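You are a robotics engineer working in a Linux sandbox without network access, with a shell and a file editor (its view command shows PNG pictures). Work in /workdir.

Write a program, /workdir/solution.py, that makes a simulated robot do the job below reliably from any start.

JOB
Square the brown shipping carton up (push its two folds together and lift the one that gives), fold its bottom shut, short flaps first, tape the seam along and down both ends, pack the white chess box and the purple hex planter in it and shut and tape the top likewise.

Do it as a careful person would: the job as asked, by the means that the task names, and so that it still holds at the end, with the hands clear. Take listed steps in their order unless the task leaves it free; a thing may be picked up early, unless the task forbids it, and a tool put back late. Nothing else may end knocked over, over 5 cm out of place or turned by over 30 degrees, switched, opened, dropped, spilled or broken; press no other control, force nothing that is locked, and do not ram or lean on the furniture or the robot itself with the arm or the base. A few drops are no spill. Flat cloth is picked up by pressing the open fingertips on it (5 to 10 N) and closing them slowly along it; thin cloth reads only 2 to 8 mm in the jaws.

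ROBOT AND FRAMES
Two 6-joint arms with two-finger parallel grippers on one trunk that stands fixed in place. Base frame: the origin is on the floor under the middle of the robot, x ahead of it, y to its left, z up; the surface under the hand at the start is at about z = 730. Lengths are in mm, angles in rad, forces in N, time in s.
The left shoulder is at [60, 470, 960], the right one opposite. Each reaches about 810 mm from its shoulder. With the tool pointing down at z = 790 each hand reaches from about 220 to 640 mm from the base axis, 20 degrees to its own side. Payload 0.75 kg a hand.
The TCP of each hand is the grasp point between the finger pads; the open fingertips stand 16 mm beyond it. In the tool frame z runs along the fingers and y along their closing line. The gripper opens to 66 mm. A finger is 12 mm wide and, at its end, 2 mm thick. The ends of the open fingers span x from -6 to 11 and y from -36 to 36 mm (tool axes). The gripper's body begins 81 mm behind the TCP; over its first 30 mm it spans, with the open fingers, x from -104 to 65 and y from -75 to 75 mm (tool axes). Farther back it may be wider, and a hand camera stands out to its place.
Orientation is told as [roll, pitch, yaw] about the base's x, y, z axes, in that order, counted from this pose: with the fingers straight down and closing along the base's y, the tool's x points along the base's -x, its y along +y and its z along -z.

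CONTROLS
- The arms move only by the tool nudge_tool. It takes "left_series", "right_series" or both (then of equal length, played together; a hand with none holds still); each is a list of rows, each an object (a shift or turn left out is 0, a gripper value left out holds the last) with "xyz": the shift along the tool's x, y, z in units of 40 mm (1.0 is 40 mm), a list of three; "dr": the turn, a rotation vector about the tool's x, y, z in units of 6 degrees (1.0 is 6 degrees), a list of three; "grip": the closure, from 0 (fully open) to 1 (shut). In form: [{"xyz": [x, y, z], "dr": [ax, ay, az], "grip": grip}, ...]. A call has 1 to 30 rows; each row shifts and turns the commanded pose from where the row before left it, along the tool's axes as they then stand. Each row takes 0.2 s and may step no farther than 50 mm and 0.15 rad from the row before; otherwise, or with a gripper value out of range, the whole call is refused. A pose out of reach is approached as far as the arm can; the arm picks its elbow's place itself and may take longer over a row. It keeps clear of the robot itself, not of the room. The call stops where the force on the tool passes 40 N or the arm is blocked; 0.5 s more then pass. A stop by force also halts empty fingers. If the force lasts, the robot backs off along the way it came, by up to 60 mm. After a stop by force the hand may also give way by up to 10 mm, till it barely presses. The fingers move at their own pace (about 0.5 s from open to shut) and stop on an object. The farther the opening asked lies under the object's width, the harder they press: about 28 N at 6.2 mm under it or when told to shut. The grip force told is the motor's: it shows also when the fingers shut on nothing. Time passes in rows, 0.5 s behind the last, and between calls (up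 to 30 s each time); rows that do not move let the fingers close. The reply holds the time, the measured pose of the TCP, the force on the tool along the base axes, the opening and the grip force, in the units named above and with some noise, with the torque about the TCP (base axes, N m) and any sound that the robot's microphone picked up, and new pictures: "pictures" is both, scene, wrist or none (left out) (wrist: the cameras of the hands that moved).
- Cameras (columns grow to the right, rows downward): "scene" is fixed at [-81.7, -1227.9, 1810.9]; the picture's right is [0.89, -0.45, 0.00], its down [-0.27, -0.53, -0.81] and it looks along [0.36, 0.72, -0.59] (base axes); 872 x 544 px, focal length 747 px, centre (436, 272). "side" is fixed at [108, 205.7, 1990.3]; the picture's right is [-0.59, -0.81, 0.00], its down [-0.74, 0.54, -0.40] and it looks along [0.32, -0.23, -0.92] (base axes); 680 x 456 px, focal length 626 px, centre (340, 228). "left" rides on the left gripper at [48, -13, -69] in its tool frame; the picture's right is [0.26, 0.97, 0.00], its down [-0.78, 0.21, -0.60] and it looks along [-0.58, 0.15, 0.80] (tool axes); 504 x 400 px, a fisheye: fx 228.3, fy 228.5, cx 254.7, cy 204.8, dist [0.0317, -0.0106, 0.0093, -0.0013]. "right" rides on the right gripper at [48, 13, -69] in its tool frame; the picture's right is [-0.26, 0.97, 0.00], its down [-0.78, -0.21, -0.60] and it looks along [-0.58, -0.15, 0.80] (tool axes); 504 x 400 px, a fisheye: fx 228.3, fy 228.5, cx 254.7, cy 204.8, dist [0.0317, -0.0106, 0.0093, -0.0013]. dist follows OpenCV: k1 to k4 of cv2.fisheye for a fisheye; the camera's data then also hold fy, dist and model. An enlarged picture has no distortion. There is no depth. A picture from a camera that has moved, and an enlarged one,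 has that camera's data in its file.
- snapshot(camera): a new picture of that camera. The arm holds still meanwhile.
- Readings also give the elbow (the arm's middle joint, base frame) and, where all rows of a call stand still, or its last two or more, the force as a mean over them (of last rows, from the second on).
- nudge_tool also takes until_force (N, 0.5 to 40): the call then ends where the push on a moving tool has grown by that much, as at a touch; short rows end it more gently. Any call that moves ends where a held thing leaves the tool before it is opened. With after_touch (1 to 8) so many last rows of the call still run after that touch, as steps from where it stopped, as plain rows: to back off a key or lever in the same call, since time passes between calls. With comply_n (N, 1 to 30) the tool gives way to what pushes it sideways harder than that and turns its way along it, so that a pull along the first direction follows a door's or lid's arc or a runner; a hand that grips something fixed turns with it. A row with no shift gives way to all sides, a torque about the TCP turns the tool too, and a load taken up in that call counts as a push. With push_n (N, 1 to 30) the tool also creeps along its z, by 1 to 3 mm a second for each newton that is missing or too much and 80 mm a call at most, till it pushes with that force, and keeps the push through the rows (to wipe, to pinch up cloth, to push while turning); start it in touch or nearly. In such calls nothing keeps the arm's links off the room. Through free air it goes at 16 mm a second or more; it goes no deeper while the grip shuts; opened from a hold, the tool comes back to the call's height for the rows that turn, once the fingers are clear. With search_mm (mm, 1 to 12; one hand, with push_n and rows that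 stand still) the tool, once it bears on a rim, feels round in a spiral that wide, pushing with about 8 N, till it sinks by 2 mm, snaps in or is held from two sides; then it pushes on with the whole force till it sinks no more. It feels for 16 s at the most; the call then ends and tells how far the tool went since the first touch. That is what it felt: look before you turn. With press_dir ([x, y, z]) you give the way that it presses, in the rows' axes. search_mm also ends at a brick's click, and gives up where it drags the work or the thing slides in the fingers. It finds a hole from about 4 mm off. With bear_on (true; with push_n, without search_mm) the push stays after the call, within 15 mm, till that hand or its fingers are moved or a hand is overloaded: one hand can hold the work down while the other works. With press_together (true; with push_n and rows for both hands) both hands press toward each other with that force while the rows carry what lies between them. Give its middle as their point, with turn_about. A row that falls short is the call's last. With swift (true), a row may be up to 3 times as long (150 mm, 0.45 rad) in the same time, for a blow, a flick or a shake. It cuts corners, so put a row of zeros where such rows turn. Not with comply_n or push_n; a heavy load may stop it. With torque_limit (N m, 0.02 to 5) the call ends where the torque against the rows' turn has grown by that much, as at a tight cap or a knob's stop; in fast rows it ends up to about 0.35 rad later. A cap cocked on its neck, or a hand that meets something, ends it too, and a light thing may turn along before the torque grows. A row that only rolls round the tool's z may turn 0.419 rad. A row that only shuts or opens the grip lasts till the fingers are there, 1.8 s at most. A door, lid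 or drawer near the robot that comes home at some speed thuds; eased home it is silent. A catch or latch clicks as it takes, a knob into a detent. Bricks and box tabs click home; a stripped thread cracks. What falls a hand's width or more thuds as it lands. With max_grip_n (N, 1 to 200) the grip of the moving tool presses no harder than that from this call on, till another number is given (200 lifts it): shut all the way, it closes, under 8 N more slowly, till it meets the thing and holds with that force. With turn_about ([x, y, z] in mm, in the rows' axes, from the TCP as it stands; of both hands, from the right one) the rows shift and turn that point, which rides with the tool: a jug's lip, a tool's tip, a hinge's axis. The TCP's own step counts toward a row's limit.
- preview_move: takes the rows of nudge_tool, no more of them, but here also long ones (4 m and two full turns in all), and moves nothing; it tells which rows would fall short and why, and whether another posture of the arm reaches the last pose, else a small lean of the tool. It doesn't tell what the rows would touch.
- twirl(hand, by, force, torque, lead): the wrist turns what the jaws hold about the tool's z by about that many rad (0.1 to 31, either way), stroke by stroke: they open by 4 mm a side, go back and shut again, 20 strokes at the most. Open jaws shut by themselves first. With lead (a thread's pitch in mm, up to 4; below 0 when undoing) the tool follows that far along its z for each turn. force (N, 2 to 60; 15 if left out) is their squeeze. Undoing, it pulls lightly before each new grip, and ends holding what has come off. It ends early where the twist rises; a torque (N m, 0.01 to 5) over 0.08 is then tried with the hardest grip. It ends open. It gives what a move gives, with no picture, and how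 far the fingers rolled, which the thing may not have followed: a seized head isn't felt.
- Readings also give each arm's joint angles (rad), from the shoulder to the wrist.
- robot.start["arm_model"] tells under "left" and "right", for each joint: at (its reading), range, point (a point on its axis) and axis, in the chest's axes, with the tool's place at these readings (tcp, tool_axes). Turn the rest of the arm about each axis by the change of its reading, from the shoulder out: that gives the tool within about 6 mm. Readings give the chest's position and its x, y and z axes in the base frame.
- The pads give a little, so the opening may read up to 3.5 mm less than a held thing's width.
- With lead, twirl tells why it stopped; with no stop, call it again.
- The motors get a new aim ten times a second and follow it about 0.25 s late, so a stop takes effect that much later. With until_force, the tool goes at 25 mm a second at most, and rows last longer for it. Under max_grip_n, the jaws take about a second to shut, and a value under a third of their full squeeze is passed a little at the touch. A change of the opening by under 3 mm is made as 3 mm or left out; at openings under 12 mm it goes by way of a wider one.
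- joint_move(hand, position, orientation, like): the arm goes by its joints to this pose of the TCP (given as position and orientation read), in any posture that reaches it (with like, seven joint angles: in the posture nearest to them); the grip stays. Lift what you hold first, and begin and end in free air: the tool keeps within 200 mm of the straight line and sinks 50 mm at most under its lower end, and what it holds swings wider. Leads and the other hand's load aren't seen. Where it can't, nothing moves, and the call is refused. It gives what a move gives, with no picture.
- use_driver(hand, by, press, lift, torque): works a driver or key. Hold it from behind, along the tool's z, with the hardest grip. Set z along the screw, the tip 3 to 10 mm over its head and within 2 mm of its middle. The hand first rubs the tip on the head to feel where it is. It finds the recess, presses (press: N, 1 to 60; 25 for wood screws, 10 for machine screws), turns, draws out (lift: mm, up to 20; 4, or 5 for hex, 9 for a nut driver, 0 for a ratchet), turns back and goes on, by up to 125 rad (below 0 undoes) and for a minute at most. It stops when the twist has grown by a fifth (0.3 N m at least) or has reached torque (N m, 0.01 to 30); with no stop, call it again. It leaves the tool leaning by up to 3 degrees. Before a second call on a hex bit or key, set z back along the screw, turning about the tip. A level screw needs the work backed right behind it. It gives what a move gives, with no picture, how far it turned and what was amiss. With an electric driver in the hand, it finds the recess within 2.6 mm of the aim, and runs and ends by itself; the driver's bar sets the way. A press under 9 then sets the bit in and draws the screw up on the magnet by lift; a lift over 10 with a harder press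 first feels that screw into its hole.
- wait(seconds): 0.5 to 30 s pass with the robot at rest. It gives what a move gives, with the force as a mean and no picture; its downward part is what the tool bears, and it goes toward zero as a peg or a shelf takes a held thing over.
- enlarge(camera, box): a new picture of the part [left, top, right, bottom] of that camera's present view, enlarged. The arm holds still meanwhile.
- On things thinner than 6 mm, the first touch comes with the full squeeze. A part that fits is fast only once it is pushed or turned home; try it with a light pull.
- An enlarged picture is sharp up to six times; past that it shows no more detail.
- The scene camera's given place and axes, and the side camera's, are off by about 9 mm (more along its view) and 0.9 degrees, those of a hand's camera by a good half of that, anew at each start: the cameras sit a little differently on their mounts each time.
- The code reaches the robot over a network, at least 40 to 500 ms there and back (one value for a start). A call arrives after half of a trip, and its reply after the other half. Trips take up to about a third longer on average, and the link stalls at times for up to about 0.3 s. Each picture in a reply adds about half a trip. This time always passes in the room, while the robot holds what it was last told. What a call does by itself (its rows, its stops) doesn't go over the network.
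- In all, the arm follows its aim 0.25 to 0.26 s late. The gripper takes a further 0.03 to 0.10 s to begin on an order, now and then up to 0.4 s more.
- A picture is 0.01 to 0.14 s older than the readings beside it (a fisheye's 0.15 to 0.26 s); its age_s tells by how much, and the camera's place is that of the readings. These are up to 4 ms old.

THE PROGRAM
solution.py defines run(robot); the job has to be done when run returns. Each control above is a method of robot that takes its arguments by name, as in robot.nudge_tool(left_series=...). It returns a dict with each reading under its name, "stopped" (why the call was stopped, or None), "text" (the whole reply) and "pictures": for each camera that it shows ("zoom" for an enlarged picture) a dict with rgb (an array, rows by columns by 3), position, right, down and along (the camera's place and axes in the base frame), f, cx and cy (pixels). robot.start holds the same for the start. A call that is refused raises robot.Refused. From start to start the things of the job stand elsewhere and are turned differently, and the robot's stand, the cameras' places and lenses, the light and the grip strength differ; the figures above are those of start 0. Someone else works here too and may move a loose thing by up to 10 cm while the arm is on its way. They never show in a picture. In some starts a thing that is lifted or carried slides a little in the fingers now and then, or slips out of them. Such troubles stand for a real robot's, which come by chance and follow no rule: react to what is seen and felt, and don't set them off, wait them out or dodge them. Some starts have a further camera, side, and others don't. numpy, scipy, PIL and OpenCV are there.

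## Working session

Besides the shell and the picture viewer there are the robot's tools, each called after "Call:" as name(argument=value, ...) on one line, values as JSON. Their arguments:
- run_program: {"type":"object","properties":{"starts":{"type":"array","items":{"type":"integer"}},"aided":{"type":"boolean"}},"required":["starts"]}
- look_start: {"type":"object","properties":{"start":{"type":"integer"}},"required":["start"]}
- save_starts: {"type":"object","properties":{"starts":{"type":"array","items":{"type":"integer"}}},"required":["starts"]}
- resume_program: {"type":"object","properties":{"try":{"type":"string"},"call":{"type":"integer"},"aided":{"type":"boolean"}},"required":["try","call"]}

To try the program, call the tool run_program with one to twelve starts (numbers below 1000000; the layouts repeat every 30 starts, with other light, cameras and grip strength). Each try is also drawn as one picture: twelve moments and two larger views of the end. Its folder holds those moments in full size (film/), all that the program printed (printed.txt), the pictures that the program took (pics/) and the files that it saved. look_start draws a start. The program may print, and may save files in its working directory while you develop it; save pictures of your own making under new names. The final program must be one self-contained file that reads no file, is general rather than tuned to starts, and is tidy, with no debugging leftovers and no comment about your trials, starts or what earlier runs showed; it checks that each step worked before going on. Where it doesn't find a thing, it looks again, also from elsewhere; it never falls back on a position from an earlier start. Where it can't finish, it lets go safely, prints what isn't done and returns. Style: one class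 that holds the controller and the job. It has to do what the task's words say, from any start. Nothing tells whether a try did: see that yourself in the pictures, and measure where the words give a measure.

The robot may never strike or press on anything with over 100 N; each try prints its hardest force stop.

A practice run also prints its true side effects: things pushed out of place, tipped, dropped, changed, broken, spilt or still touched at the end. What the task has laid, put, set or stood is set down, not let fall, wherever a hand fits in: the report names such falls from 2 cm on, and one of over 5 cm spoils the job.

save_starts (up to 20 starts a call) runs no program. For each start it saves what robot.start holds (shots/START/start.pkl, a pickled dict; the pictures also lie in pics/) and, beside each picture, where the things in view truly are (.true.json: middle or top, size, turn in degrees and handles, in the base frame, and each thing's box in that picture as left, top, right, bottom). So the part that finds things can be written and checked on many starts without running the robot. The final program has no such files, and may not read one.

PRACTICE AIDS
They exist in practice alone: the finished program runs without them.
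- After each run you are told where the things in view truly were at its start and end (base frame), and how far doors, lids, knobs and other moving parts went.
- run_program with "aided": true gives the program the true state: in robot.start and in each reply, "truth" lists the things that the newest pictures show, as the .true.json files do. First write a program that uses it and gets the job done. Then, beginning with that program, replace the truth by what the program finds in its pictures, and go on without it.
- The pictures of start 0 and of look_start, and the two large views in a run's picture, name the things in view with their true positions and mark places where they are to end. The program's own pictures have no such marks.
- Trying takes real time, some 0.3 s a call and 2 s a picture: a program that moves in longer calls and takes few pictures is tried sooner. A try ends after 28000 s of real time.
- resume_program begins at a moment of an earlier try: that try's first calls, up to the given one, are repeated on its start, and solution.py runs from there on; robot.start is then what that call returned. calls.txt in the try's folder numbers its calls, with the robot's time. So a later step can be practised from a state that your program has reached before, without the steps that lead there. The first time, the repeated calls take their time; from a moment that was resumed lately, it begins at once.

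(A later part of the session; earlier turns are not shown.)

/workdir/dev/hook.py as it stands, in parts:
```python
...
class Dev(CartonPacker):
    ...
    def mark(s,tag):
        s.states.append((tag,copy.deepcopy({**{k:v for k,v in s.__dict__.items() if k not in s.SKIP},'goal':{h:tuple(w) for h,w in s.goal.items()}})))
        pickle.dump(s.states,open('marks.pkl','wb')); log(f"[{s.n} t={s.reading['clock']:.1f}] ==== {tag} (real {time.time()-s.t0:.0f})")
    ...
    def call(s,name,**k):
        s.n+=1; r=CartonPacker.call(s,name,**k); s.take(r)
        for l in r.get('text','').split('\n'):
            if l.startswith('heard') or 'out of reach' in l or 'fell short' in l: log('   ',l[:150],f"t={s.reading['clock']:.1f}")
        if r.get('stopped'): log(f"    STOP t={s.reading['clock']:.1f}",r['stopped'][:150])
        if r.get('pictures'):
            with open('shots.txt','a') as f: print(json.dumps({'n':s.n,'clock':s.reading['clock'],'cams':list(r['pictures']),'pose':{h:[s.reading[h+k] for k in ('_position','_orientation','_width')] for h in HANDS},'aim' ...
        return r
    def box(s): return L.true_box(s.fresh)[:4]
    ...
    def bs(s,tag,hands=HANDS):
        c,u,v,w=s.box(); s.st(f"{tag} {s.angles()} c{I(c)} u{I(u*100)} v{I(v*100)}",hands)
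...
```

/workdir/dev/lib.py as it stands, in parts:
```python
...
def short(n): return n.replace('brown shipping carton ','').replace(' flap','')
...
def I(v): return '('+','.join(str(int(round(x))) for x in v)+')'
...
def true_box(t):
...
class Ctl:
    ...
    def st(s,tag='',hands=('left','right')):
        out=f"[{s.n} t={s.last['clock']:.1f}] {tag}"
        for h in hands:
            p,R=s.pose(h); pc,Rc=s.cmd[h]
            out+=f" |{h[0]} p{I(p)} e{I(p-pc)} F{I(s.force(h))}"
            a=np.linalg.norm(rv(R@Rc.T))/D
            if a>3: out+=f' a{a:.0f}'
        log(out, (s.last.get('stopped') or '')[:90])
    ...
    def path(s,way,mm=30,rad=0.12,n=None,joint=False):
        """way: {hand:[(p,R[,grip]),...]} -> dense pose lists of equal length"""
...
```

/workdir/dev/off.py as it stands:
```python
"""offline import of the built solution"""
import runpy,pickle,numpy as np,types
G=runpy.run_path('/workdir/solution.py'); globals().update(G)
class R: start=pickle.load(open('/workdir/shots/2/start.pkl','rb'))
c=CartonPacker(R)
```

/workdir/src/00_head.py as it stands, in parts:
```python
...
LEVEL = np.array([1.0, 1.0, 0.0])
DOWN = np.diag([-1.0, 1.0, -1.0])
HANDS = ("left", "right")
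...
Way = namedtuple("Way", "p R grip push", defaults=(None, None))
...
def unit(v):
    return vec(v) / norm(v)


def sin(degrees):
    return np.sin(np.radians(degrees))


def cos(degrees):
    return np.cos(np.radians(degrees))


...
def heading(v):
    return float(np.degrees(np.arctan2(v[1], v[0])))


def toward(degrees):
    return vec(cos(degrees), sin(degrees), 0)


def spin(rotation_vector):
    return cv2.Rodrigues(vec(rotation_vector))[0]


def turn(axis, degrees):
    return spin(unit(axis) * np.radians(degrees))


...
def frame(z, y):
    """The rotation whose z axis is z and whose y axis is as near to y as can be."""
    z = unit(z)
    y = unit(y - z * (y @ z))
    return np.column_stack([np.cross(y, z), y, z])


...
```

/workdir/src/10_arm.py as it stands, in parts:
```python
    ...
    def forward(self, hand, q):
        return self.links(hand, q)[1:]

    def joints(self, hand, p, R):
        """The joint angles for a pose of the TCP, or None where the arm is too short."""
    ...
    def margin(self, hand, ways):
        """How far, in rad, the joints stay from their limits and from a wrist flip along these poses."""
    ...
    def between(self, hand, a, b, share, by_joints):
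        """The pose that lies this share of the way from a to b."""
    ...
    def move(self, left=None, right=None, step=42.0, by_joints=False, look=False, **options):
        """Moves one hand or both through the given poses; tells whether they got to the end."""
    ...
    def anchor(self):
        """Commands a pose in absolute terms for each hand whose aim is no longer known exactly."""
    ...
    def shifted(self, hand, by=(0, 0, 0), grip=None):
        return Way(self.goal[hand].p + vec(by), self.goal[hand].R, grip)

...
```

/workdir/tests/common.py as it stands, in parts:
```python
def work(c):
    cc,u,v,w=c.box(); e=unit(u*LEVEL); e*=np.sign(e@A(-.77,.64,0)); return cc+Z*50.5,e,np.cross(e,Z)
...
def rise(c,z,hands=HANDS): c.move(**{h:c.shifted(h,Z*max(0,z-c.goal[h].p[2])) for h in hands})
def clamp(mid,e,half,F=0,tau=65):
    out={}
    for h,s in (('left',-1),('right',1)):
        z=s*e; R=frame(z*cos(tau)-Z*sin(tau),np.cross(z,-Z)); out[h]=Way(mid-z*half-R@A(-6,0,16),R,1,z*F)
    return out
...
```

```bash
cd /workdir; cat tests/common.py > tests/t.py; cat >> tests/t.py <<'E'
def test(c):
    c.anchor(); c.call('snapshot',camera='side')
    for tau,off,F in ((48,48,7),(48,25,7)):
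        o,e,n=work(c); P=o-Z*30-n*off; K=lambda P,h,F=0:clamp(P,e,h,F,tau)
        rise(c,960); c.move(**K(P+Z*70,109+25),by_joints=True); c.move(**K(P,109+12),look=True); c.bs('at')
        c.move(**K(P,109),step=6); c.move(**K(P,109,F),step=8); c.bs('squeezed')
        for s,z in ((0,20),(0,40),(0,58),(-10,30),(-25,0)):
            c.move(**K(P+n*s+Z*z,109,F),step=8); c.bs(f'{s},{z}')
            if abs(c.box()[2][2])<.93 and z==40: break
        if z==40: break
        P=P+n*s+Z*z
        c.move(**K(P,109)); c.move(**K(P,109+25),step=12,look=True); c.bs('clear')
E
tools/build tests/t.py
```

```text
357 solution.py
```

Call:
resume_program(try="055_start2", call=270, aided=true)

```text
start 2: the program ran to its end; ended at 526 s after 27 calls; force stops 0; side effects: none; picture: runs/062_start2/film.png
truly, at the start (base frame, mm): brown shipping carton middle [385.0, -88.0, 732.0], turned -100.0 degrees; white chess box middle [536.0, 98.0, 749.0], turned -46.0 degrees; brown shipping carton inside top [341.0, -80.0, 803.0], turned -100.0 degrees; purple hex planter middle [477.0, 228.0, 751.0], turned -63.0 degrees; brown shipping carton back wall middle [361.0, -225.0, 741.0], turned to 178.0 degrees (shut 90.0, open 0.0); brown shipping carton back bottom flap middle [276.0, -211.0, 741.0], turned to 0.0 degrees (shut 90.0, open 0.0); brown shipping carton back top flap middle [447.0, -240.0, 741.0], turned to 0.0 degrees (shut 90.0, open 0.0); brown shipping carton right bottom flap middle [274.0, -246.0, 734.0], turned to -0.0 degrees (shut 90.0, open 0.0); brown shipping carton left wall middle [391.0, -53.0, 738.0], turned to 2.0 degrees (shut 90.0, open 0.0); brown shipping carton front bottom flap middle [300.0, -73.0, 732.0], turned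 to 0.0 degrees (shut 90.0, open 0.0); brown shipping carton front top flap middle [470.0, -102.0, 732.0], turned to 0.0 degrees (shut 90.0, open 0.0); brown shipping carton left bottom flap middle [310.0, -39.0, 738.0], turned to 0.0 degrees (shut 90.0, open 0.0); brown shipping carton left top flap middle [472.0, -67.0, 738.0], turned to 0.0 degrees (shut 90.0, open 0.0); carton leaflet middle [779.0, -173.0, 863.0], turned -94.0 degrees
truly, at the end (base frame, mm): brown shipping carton middle [453.0, -41.0, 851.0], turned 149.0 degrees; white chess box middle [541.0, 104.0, 749.0], turned -41.0 degrees; brown shipping carton inside top [416.0, -103.0, 896.0], turned 149.0 degrees; purple hex planter middle [477.0, 228.0, 751.0], turned -63.0 degrees; brown shipping carton right wall middle [323.0, -47.0, 851.0], turned to 88.7 degrees (shut 90.0, open 0.0); brown shipping carton right bottom flap middle [353.0, -66.0, 897.0], turned to 92.4 degrees (shut 90.0, open 0.0); brown shipping carton left wall middle [506.0, -157.0, 851.0], turned to 88.7 degrees (shut 90.0, open 0.0); brown shipping carton left bottom flap middle [476.0, -138.0, 895.0], turned to 94.3 degrees (shut 90.0, open 0.0); brown shipping carton back wall middle [376.0, -163.0, 851.0], turned to 91.3 degrees (shut 90.0, open 0.0); brown shipping carton back bottom flap middle [395.0, -132.0, 902.0], turned to 90.4 degrees (shut 90.0, open 0.0); brown shipping carton right top flap middle [323.0, -46.0, 769.0], turned to -0.0 degrees (shut 90.0, open 0.0); brown shipping carton left top flap middle [506.0, -157.0, 769.0], turned to 1.1 degrees (shut 90.0, open 0.0); brown shipping carton front bottom flap middle [435.0, -72.0, 902.0], turned to 90.6 degrees (shut 90.0, open 0.0); brown shipping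 carton back top flap middle [379.0, -159.0, 765.0], turned to 7.0 degrees (shut 90.0, open 0.0); carton leaflet middle [779.0, -173.0, 863.0], turned -94.0 degrees; blue tape gun middle [629.0, -516.0, 759.0], turned -14.0 degrees
truly, parts that move: brown shipping carton back wall turns from 90 (shut) to 0 (open) degrees: 178 at the start, 91.3 to 178 on the way, 91.3 at the end; brown shipping carton back bottom flap turns from 90 (shut) to 0 (open) degrees: 0 at the start, 0 to 90.4 on the way, 90.4 at the end; brown shipping carton back top flap turns from 90 (shut) to 0 (open) degrees: 0 at the start, 0 to 19.5 on the way, 7 at the end; brown shipping carton right bottom flap turns from 90 (shut) to 0 (open) degrees: -0 at the start, -0 to 93.2 on the way, 92.4 at the end; brown shipping carton left wall turns from 90 (shut) to 0 (open) degrees: 2 at the start, 2 to 88.7 on the way, 88.7 at the end; brown shipping carton front bottom flap turns from 90 (shut) to 0 (open) degrees: 0 at the start, 0 to 90.6 on the way, 90.6 at the end; brown shipping carton front top flap turns from 90 (shut) to 0 (open) degrees: 0 at the start, -1.4 to 1.1 on the way, 0.4 at the end; brown shipping carton left bottom flap turns from 90 (shut) to 0 (open) degrees: 0 at the start, 0 to 95.4 on the way, 94.3 at the end
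```

```bash
cd /workdir; tools/lg | cut -c1-220
```

```text
/workdir/runs/062_start2
[276 494.7] at w89 B[95 93 91 90] T[1 0 ? 2] c(364,-95,851) u(-75,66,0) v(0,0,-100) |l p(228,-41,881) lag(2,0,-1) w0 |r p(431,-221,881) lag(3,0,-1) w0
[278 497.8] squeezed w89 B[95 93 91 90] T[1 0 ? 1] c(368,-93,855) u(-80,60,-3) v(3,-2,-100) |l p(237,-53,881) lag(2,4,-1) w0 |r p(426,-207,885) lag(-1,-7,-6) w0
[279 499.2] 0,20 w89 B[95 93 91 90] T[1 0 ? 1] c(368,-94,859) u(-79,61,-7) v(6,-4,-100) |l p(237,-50,895) lag(1,1,5) w0 |r p(427,-204,909) lag(-2,-10,-10) w0
[280 500.6] 0,40 w89 B[95 93 91 90] T[1 0 ? 1] c(373,-96,851) u(-80,60,0) v(0,0,-100) |l p(270,-43,926) lag(-32,-6,-7) w0 |r p(397,-172,929) lag(30,-42,-10) w0
[281 502.0] 0,58 w89 B[95 93 91 90] T[1 0 ? 1] c(373,-96,851) u(-80,60,0) v(0,0,-100) |l p(270,-43,946) lag(-32,-6,-8) w0 |r p(397,-172,947) lag(29,-42,-10) w0
[282 503.7] -10,30 w89 B[95 93 91 90] T[1 0 ? 1] c(373,-96,851) u(-80,60,0) v(0,0,-100) |l p(260,-52,920) lag(-29,-4,-11) w0 |r p(394,-184,920) lag(26,-38,-11) w0
[283 505.5] -25,0 w89 B[95 93 91 90] T[1 -0 ? 20] c(359,-119,849) u(-80,59,0) v(2,2,-100) |l p(246,-77,915) lag(-24,10,-37) w0 |r p(388,-190,909) lag(21,-44,-30) w0
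[285 508.1] clear w89 B[95 93 91 90] T[1 -0 -1 16] c(380,-136,869) u(-78,59,20) v(-13,16,-98) |l p(204,-50,878) lag(-1,-1,2) w0 |r p(436,-243,908) lag(-10,-7,-28) w0
[288 512.2] at w89 B[95 93 91 90] T[1 -0 -1 8] c(389,-121,851) u(-71,70,0) v(0,0,-100) |l p(255,-76,908) lag(1,3,-11) w0 |r p(472,-240,901) lag(1,1,-3) w0
[290 515.1] squeezed w89 B[95 93 91 90] T[1 -0 -0 7] c(405,-108,851) u(-83,56,0) v(0,0,-100) |l p(267,-85,908) lag(-1,4,-11) w0 |r p(461,-222,906) lag(3,-11,-10) w0
[291 516.5] 0,20 w89 B[94 92 91 90] T[1 -0 0 6] c(425,-106,851) u(-81,59,0) v(0,0,-100) |l p(304,-72,923) lag(-39,-9,-6) w0 |r p(436,-188,925) lag(29,-45,-9) w0
[292 517.9] 0,40 w89 B[94 92 91 90] T[1 -0 0 6] c(425,-106,851) u(-81,59,0) v(0,0,-100) |l p(304,-72,944) lag(-39,-9,-7) w0 |r p(437,-188,946) lag(28,-44,-9) w0
[293 519.3] 0,58 w89 B[94 92 91 90] T[1 -0 0 6] c(425,-106,851) u(-81,59,0) v(0,0,-100) |l p(305,-73,962) lag(-40,-9,-7) w0 |r p(436,-189,964) lag(29,-43,-10) w0
[294 521.0] -10,30 w89 B[94 92 91 90] T[1 -0 0 6] c(425,-106,851) u(-81,59,0) v(0,0,-100) |l p(295,-82,937) lag(-36,-7,-11) w0 |r p(434,-201,935) lag(25,-39,-8) w0
[295 522.8] -25,0 w89 B[94 92 91 90] T[1 -0 0 7] c(423,-110,852) u(-81,59,0) v(1,1,-100) |l p(288,-97,917) lag(-38,-4,-20) w0 |r p(426,-215,907) lag(23,-37,-10) w0
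[297 525.5] clear w89 B[94 92 91 90] T[1 -0 ? 7] c(415,-102,851) u(-86,51,0) v(0,0,-100) |l p(232,-86,895) lag(-1,0,3) w0 |r p(468,-266,898) lag(0,0,-1) w0
[297 525.5] end (real 30)
```

```bash
cd /workdir
cat > tests/v.py <<'E'
def vee(mid,az,rho,back=0,F=0,gap=25,tau=20):
    """az: of the diagonal, right to left; rho: 90 at the start, -90 at the end"""
    d=toward(az); f=np.cross(d,Z); x=-f*cos(rho)+Z*sin(rho); out={}
    for h,s in (('left',-1),('right',1)):
        z=s*d; y=np.cross(z,x); t=tau*sin(rho); R=frame(z*cos(t)-x*sin(t),y)
        p=mid-z*(131.7-gap*cos(22.4)+back)+y*gap*sin(22.4)*SG
        out[h]=Way(p-R@A(2.5+8.5*np.clip(t/9,-1,1),0,16),R,1-gap/33,z*F)
    return out
SG=1
def flip(c,end=A(380,0,0),F=11):
    o,e,n=work(c); cen=o-Z*62; az=heading(e)-34.2
    H=vee(cen+Z*110,az,90,65,tau=35); rise(c,1000); c.move(**H,by_joints=True)
    c.move(**vee(cen,az,90,35),look=True); c.bs('at')
    H=vee(cen,az,90)
    for h,w in H.items(): log(h,[I(np.array([e,n,Z])@(w.p+w.R@A(11,s*25,16)-cen)) for s in (1,-1)])
    c.move(**H,step=8); c.bs('touch'); c.move(**vee(cen,az,90,0,F),step=8,look=True); c.bs('squeezed')
    up=cen+Z*28; e2=A(end[0],end[1],up[2])
    W=[[(up,az,90)],[(up+(e2-up)*f,az+(90-az)*f,90) for f in (.25,.5,.75,1)]]
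    T=[(A(end[0],end[1],730+28+max(108*cos(90-rho),-71*cos(90-rho),71)+122*abs(cos(rho))*(1 if rho>0 else .8)),90,rho) for rho in np.arange(82.5,-91,-7.5)]
    T=[(A(end[0],end[1],730+28+max(max(108*cos(90-rho),-71*cos(90-rho))+122*abs(cos(rho)),140 if abs(rho)<50 else 0)),90,rho) for rho in np.arange(82.5,-91,-7.5)]
    W+=[T[:6],T[6:12],T[12:18],T[18:]]
    for ws in W:
        P=[vee(*w,0,F) for w in ws]; ok=c.move(**{h:[p[h] for p in P] for h in H},step=25)
        c.bs(f'{I(ws[-1][0])}{I(ws[-1][1:])} ')
        if not ok: return
    m=A(end[0],end[1],730+8+50.5+12)
    c.move(**vee(m-Z*4,90,-90,0,F),step=6); c.bs('down')
    c.move(**vee(m-Z*2,90,-90)); c.move(**vee(m,90,-90,40),step=10); c.bs('open')
    c.move(**vee(m+Z*150,90,-90,70,tau=35)); c.call('snapshot',camera='side'); c.bs('clear')
E
cat tests/common.py tests/v.py > tests/t.py; cat >> tests/t.py <<'E'
def test(c):
    c.anchor(); c.call('snapshot',camera='side'); flip(c); c.mark('flipped')
E
tools/build tests/t.py; python3 - <<'E'
exec(open('/workdir/dev/off.py').read())
cen=A(364,-95,839); e=toward(139); n=np.cross(e,Z)
for h,w in vee(cen,139-34.2,90).items(): print(h,[I(np.array([e,n,Z])@(w.p+w.R@A(11,s*25,16)-cen)) for s in (1,-1)],c.joints(h,w.p,w.R),I(w.p-200*w.R[:,2]))
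for h,w in vee(cen+Z*110,139-34.2,90,65,tau=35).items(): print(h,c.joints(h,w.p,w.R))
for rho in (90,45,0,-45,-90): print(rho,[c.joints(h,w.p,w.R) for h,w in vee(A(380,0,910 if rho>-90 else 797),90,rho).items()])
E
```

```text
376 solution.py
left ['(109,32,0)', '(81,74,0)'] [0.89 0.59 2.13 2.6  0.85 0.23] (274,207,903)
right ['(-109,-32,0)', '(-81,-74,0)'] [0.18 0.69 1.88 1.31 1.32 0.6 ] (454,-397,903)
left [0.83 0.04 2.23 1.65 0.39 1.2 ]
right [0.08 0.33 1.81 0.96 1.38 1.01]
90 [array([0.46, 0.39, 2.12, 1.73, 1.02, 0.67]), array([0.44, 0.42, 2.05, 1.69, 1.03, 0.71])]
45 [array([ 0.48,  0.46,  2.22,  2.11,  1.13, -0.4 ]), array([ 0.47,  0.44,  2.18,  2.06,  1.11, -0.34])]
0 [array([ 0.42,  0.62,  2.07,  1.96,  1.39, -1.15]), array([ 0.42,  0.56,  2.08,  1.95,  1.37, -1.11])]
-45 [array([ 0.4 ,  0.58,  1.94,  1.65,  1.3 , -1.7 ]), array([ 0.41,  0.51,  1.99,  1.66,  1.29, -1.7 ])]
-90 [array([ 0.44,  0.74,  2.  ,  1.84,  1.08, -2.73]), array([ 0.47,  0.72,  2.07,  1.89,  1.08, -2.78])]
```

Call:
resume_program(try="055_start2", call=270, aided=true)

```text
start 2: the program ran to its end; ended at 510 s after 11 calls; force stops 0; side effects: order carton is still touched; order carton right is still touched; order carton back is still touched; order carton left is still touched; picture: runs/063_start2/film.png
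truly, at the start (base frame, mm): brown shipping carton middle [385.0, -88.0, 732.0], turned -100.0 degrees; white chess box middle [536.0, 98.0, 749.0], turned -46.0 degrees; brown shipping carton inside top [341.0, -80.0, 803.0], turned -100.0 degrees; purple hex planter middle [477.0, 228.0, 751.0], turned -63.0 degrees; brown shipping carton back wall middle [361.0, -225.0, 741.0], turned to 178.0 degrees (shut 90.0, open 0.0); brown shipping carton back bottom flap middle [276.0, -211.0, 741.0], turned to 0.0 degrees (shut 90.0, open 0.0); brown shipping carton back top flap middle [447.0, -240.0, 741.0], turned to 0.0 degrees (shut 90.0, open 0.0); brown shipping carton right bottom flap middle [274.0, -246.0, 734.0], turned to -0.0 degrees (shut 90.0, open 0.0); brown shipping carton left wall middle [391.0, -53.0, 738.0], turned to 2.0 degrees (shut 90.0, open 0.0); brown shipping carton front bottom flap middle [300.0, -73.0, 732.0], turned to 0.0 degrees (shut 90.0, open 0.0); brown shipping carton front top flap middle [470.0, -102.0, 732.0], turned to 0.0 degrees (shut 90.0, open 0.0); brown shipping carton left bottom flap middle [310.0, -39.0, 738.0], turned to 0.0 degrees (shut 90.0, open 0.0); brown shipping carton left top flap middle [472.0, -67.0, 738.0], turned to 0.0 degrees (shut 90.0, open 0.0); carton leaflet middle [779.0, -173.0, 863.0], turned -94.0 degrees
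truly, at the end (base frame, mm): brown shipping carton middle [390.0, 40.0, 959.0], turned 138.0 degrees; white chess box middle [541.0, 104.0, 749.0], turned -41.0 degrees; brown shipping carton inside top [333.0, -22.0, 960.0], turned 138.0 degrees; purple hex planter middle [477.0, 228.0, 751.0], turned -63.0 degrees; brown shipping carton left wall middle [431.0, -80.0, 972.0], turned to 88.6 degrees (shut 90.0, open 0.0); brown shipping carton right wall middle [289.0, 49.0, 878.0], turned to 88.6 degrees (shut 90.0, open 0.0); brown shipping carton left bottom flap middle [381.0, -64.0, 990.0], turned to 95.0 degrees (shut 90.0, open 0.0); brown shipping carton back wall middle [331.0, -71.0, 890.0], turned to 91.4 degrees (shut 90.0, open 0.0); brown shipping carton right bottom flap middle [284.0, 21.0, 927.0], turned to 92.7 degrees (shut 90.0, open 0.0); brown shipping carton right top flap middle [341.0, 60.0, 815.0], turned to 0.0 degrees (shut 90.0, open 0.0); brown shipping carton left top flap middle [483.0, -68.0, 909.0], turned to 1.1 degrees (shut 90.0, open 0.0); brown shipping carton front top flap middle [444.0, 52.0, 894.0], turned to 0.5 degrees (shut 90.0, open 0.0); brown shipping carton back bottom flap middle [313.0, -50.0, 945.0], turned to 90.4 degrees (shut 90.0, open 0.0); brown shipping carton front bottom flap middle [344.0, 5.0, 981.0], turned to 90.6 degrees (shut 90.0, open 0.0); brown shipping carton back top flap middle [386.0, -58.0, 825.0], turned to 1.1 degrees (shut 90.0, open 0.0); carton leaflet middle [779.0, -173.0, 863.0], turned -94.0 degrees
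truly, parts that move: brown shipping carton back wall turns from 90 (shut) to 0 (open) degrees: 178 at the start, 91.3 to 178 on the way, 91.4 at the end; brown shipping carton back bottom flap turns from 90 (shut) to 0 (open) degrees: 0 at the start, 0 to 90.4 on the way, 90.4 at the end; brown shipping carton back top flap turns from 90 (shut) to 0 (open) degrees: 0 at the start, 0 to 1.7 on the way, 1.1 at the end; brown shipping carton right bottom flap turns from 90 (shut) to 0 (open) degrees: -0 at the start, -0 to 93.2 on the way, 92.7 at the end; brown shipping carton left wall turns from 90 (shut) to 0 (open) degrees: 2 at the start, 2 to 88.7 on the way, 88.6 at the end; brown shipping carton front bottom flap turns from 90 (shut) to 0 (open) degrees: 0 at the start, 0 to 90.6 on the way, 90.6 at the end; brown shipping carton front top flap turns from 90 (shut) to 0 (open) degrees: 0 at the start, 0 to 1.1 on the way, 0.5 at the end; brown shipping carton left bottom flap turns from 90 (shut) to 0 (open) degrees: 0 at the start, 0 to 95.4 on the way, 95 at the end
```

```bash
cd /workdir; tools/lg | cut -c1-220
```

```text
/workdir/runs/063_start2
[276 500.0] at w89 B[95 93 91 90] T[1 0 1 2] c(364,-95,851) u(-75,66,0) v(0,0,-100) |l p(315,62,836) lag(0,-2,-1) w50 |r p(413,-252,835) lag(0,2,0) w50
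left ['(109,32,0)', '(81,74,0)']
right ['(-109,-32,0)', '(-81,-74,0)']
[277 502.1] touch w89 B[95 93 91 90] T[1 0 1 1] c(367,-102,851) u(-81,59,0) v(0,0,-100) |l p(328,28,835) lag(-5,-2,0) w50 |r p(407,-220,834) lag(-2,4,1) w50
[278 503.5] squeezed w89 B[95 93 91 90] T[1 0 1 1] c(361,-101,852) u(-89,45,0) v(0,0,-100) |l p(317,17,839) lag(6,9,-4) w51 |r p(398,-202,838) lag(6,-14,-3) w52
[279 505.0] (364,-95,868)(104,90)  w89 B[95 93 91 90] T[1 0 0 1] c(358,-98,880) u(-90,44,-3) v(1,-5,-100) |l p(313,19,863) lag(10,7,0) w51 |r p(397,-199,869) lag(8,-18,-6) w51
[280 507.4] (380,0,868)(90,90)  w89 B[95 93 91 90] T[1 0 0 1] c(373,-12,879) u(-78,62,0) v(-3,-4,-100) |l p(356,112,866) lag(15,16,-4) w52 |r p(384,-117,869) lag(6,-11,-7) w52
    STOP t=509.8 stopped in row 6 (left hand): the held thing left the tool; the commanded pose is now the measured one
[281 509.8] (380,0,921)(90,45)  w89 B[95 93 91 90] T[1 0 0 1] c(360,-15,925) u(-67,60,-44) v(63,14,-76) |l p(349,110,907) lag(0,0,0) w51 |r p(382,-115,924) lag(0,0,0) w51
[281 509.8] ==== flipped (real 20)
[281 509.8] end (real 20)
```

```bash
cd /workdir; python3 tools/mont.py L -c 3 -w 500; cat runs/063_start2/shots.txt | python3 -c "
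import sys,json
for l in sys.stdin: d=json.loads(l); print(d['n'],d['pose'])"
```

```text
/workdir/runs/063_start2 6 (1500, 792)
3 {'left': [[222.5, 41.1, 891.5], [0.024, -0.339, -0.723], 65.7], 'right': [[502.5, -216.9, 912.8], [-0.023, -0.012, 2.41], 65.7]}
6 {'left': [[314.6, 61.6, 836.1], [-0.01, 1.222, 1.812], 49.6], 'right': [[412.9, -251.7, 834.7], [0.0, 1.225, -1.325], 49.9]}
8 {'left': [[317.1, 16.9, 838.8], [0.037, 1.243, 1.85], 51.1], 'right': [[398.5, -202.1, 837.8], [-0.021, 1.248, -1.333], 51.5]}
```

View /workdir/view/a.png

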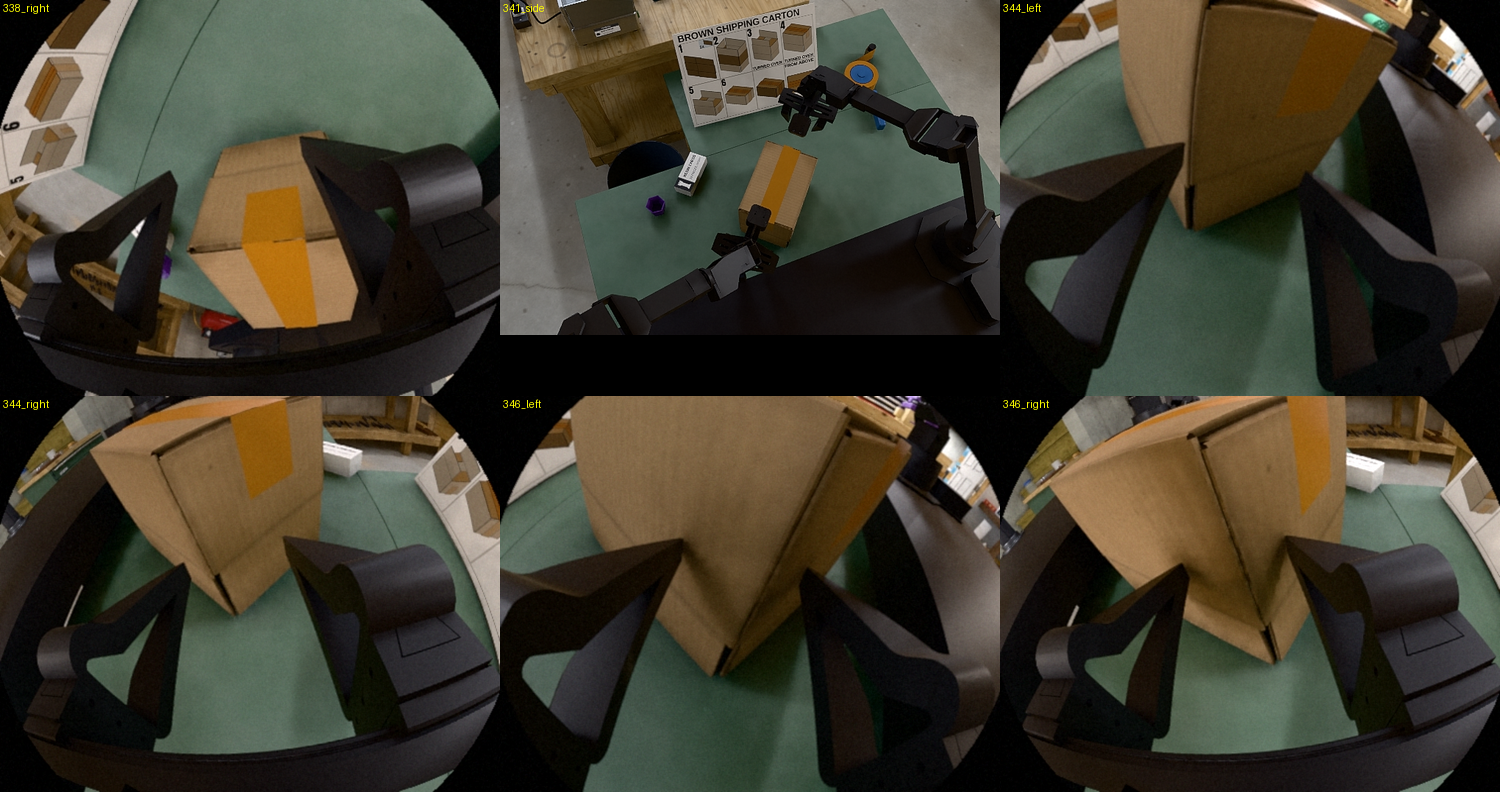

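```bash
cd /workdir
python3 - <<'E'
import sys,json,glob,pickle; sys.path.insert(0,'/workdir/dev')
from lib import *
for s in range(30):
    T={}
    for f in glob.glob(f'shots/{s}/pics/*.true.json'):
        for t in json.load(open(f))['things']: T[short(t['name'])]=t
    cc,u,v,w,th=true_box(T); st=pickle.load(open(f'shots/{s}/start.pkl','rb'))
    g=lambda k:(I(T[k]['centre'][:2])+str(int(T[k]['yaw']))) if k in T else '-'
    print(s,I(cc[:2]),round(np.degrees(np.arctan2(u[1],u[0]))),'box',g('white chess box'),'pl',g('purple hex planter'),'leaf',g('carton leaflet'),'gun',g('blue tape gun'),I(st['left_position']),I(st['right_position']),'S' if 'side' in st['pictures'] else '')
E
```

```text
0 (404,-159) -123 box (529,107)-51 pl (491,216)-12 leaf - gun - (338,105,1045) (334,-111,1027) S
1 (487,-304) -68 box (389,0)-88 pl (534,55)161 leaf (813,-261)-89 gun - (390,614,925) (452,-369,1000) S
2 (373,-156) -100 box (536,98)-46 pl (477,228)-63 leaf (779,-173)-94 gun - (372,190,1019) (369,-195,960) S
3 (543,-309) -107 box (612,74)-179 pl (599,181)30 leaf - gun - (369,658,986) (409,-293,973) S
4 (385,-191) 153 box (476,177)-9 pl (361,39)28 leaf (816,-263)-91 gun (580,-558)-1 (343,84,1015) (453,-360,1023) S
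5 (522,-345) -94 box (465,-33)163 pl (560,63)94 leaf - gun - (289,13,1034) (361,-302,1021) S
6 (429,-218) -96 box (484,36)-171 pl (368,166)110 leaf - gun - (272,99,1055) (357,-217,1063) S
7 (486,-290) -91 box (558,61)53 pl (562,281)47 leaf - gun - (364,666,1008) (419,-321,1058) S
8 (431,-362) -95 box (447,60)110 pl (542,-79)146 leaf - gun - (401,586,923) (350,-416,1007) S
9 (515,-240) -81 box (553,51)75 pl (483,166)-90 leaf - gun (637,-548)-17 (348,55,998) (428,-277,1013) S
10 (471,-332) -109 box (435,-31)-29 pl (484,110)156 leaf - gun - (352,-6,953) (333,-352,1059) S
11 (435,-333) -69 box (517,-56)-80 pl (445,80)142 leaf - gun (571,-665)-22 (399,592,949) (353,-418,1011) S
12 (449,-243) -46 box (521,2)-69 pl (383,89)168 leaf - gun - (289,10,1056) (423,-348,1045) S
13 (455,-209) -98 box (526,90)-89 pl (325,138)-140 leaf (814,-264)-92 gun (573,-593)-3 (334,117,1008) (455,-324,991) S
14 (601,-353) -90 box (531,-28)-66 pl (538,100)-91 leaf - gun - (286,37,1037) (417,-402,1044) S
15 (443,-146) -94 box (287,148)63 pl (470,86)25 leaf - gun - (324,142,999) (369,-194,984) S
16 (564,-302) -93 box (502,-5)-13 pl (482,109)163 leaf - gun - (350,39,994) (336,-248,1030) S
17 (390,-221) -136 box (508,19)-64 pl (421,165)65 leaf - gun - (341,92,1033) (360,-211,1040) S
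18 (498,-203) -81 box (555,123)-62 pl (530,314)99 leaf (805,-164)-89 gun - (376,181,963) (379,-173,984) S
19 (455,-188) 0 box (486,56)53 pl (463,232)-137 leaf (781,-201)-87 gun (610,-497)0 (341,92,1025) (403,-276,985) S
20 (419,-176) -83 box (499,151)-10 pl (266,120)178 leaf - gun - (381,170,977) (369,-195,1033) S
21 (518,-268) -101 box (386,187)149 pl (482,-18)-35 leaf (824,-250)-90 gun (597,-594)-23 (350,38,1028) (407,-324,976) S
22 (370,-85) -173 box (472,127)31 pl (326,181)-60 leaf - gun - (325,141,1010) (336,-104,990) S
23 (508,-344) -91 box (441,4)-73 pl (384,174)-52 leaf (730,-258)-90 gun - (288,21,1054) (376,-282,1007) S
24 (392,-242) 144 box (421,58)5 pl (462,201)105 leaf - gun - (351,37,1016) (338,-324,1002) S
25 (441,-237) -140 box (415,59)-110 pl (538,141)-96 leaf - gun - (345,72,1000) (357,-217,1017) S
26 (413,-210) -126 box (548,33)145 pl (521,153)115 leaf - gun - (338,104,993) (306,-176,1062) S
27 (520,-285) -92 box (467,-20)-62 pl (416,125)-123 leaf - gun - (284,52,1053) (409,-334,1061) S
28 (446,-140) 162 box (327,61)165 pl (487,167)-96 leaf (824,-200)-90 gun (617,-535)-16 (344,80,1020) (416,-268,969) S
29 (418,-154) -98 box (481,171)139 pl (409,283)148 leaf - gun - (329,130,1025) (279,-75,1055) S
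```

```bash
cd /workdir; cat > tests/t.py <<'E'
def test(c):
    c.anchor(); rng=np.random.default_rng(3); cc=c.box()[0]; cc[2]=735
    park={'left':Way(A(300,380,1050),DOWN),'right':Way(A(300,-480,1050),DOWN)}
    c.move(**{h:c.shifted(h,Z*(1050-c.goal[h].p[2])) for h in HANDS}); c.move(**park,by_joints=True)
    for h in HANDS:
        k=0; sg=1 if h=='right' else -1; cam=A(48,13*sg,-69); look=A(-.7,-.15*sg,.65)
        while k<16:
            R=spin(rng.uniform(-1,1,3)*A(.8,.8,0))@turn(Z,rng.uniform(-170,170))@DOWN
            d=R@unit(look)
            if d[2]>-.7: continue
            p=cc+rng.uniform(-30,30,3)*LEVEL-d*rng.uniform(230,330)-R@cam
            w=Way(p,R); wr=p-200*R[:,2]
            if c.margin(h,[w])<.15 or p[2]<880 or wr[2]<930 or max(p[0],wr[0])>500 or min(p[0],wr[0])<200 or (wr[1]<-300 if h=='left' else wr[1]>200): continue
            P=[c.between(h,c.goal[h],w,f/10,True) for f in range(11)]
            if min(x.p[2] for x in P)<870 or max(x.p[0] for x in P)>520 or min(x.p[0] for x in P)<200: continue
            c.move(**{h:w},by_joints=True); c.call('snapshot',camera=h); k+=1
            if k%4==0:
                q=c.joints(h,p,R); dq=c.lead[h]/c.FRICTION*.08
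                c.move(**{h:[Way(*c.forward(h,q+dq)),w]},by_joints=True); c.call('snapshot',camera=h)
        c.move(**{h:park[h]},by_joints=True)
E
tools/build tests/t.py
```

```text
338 solution.py
```

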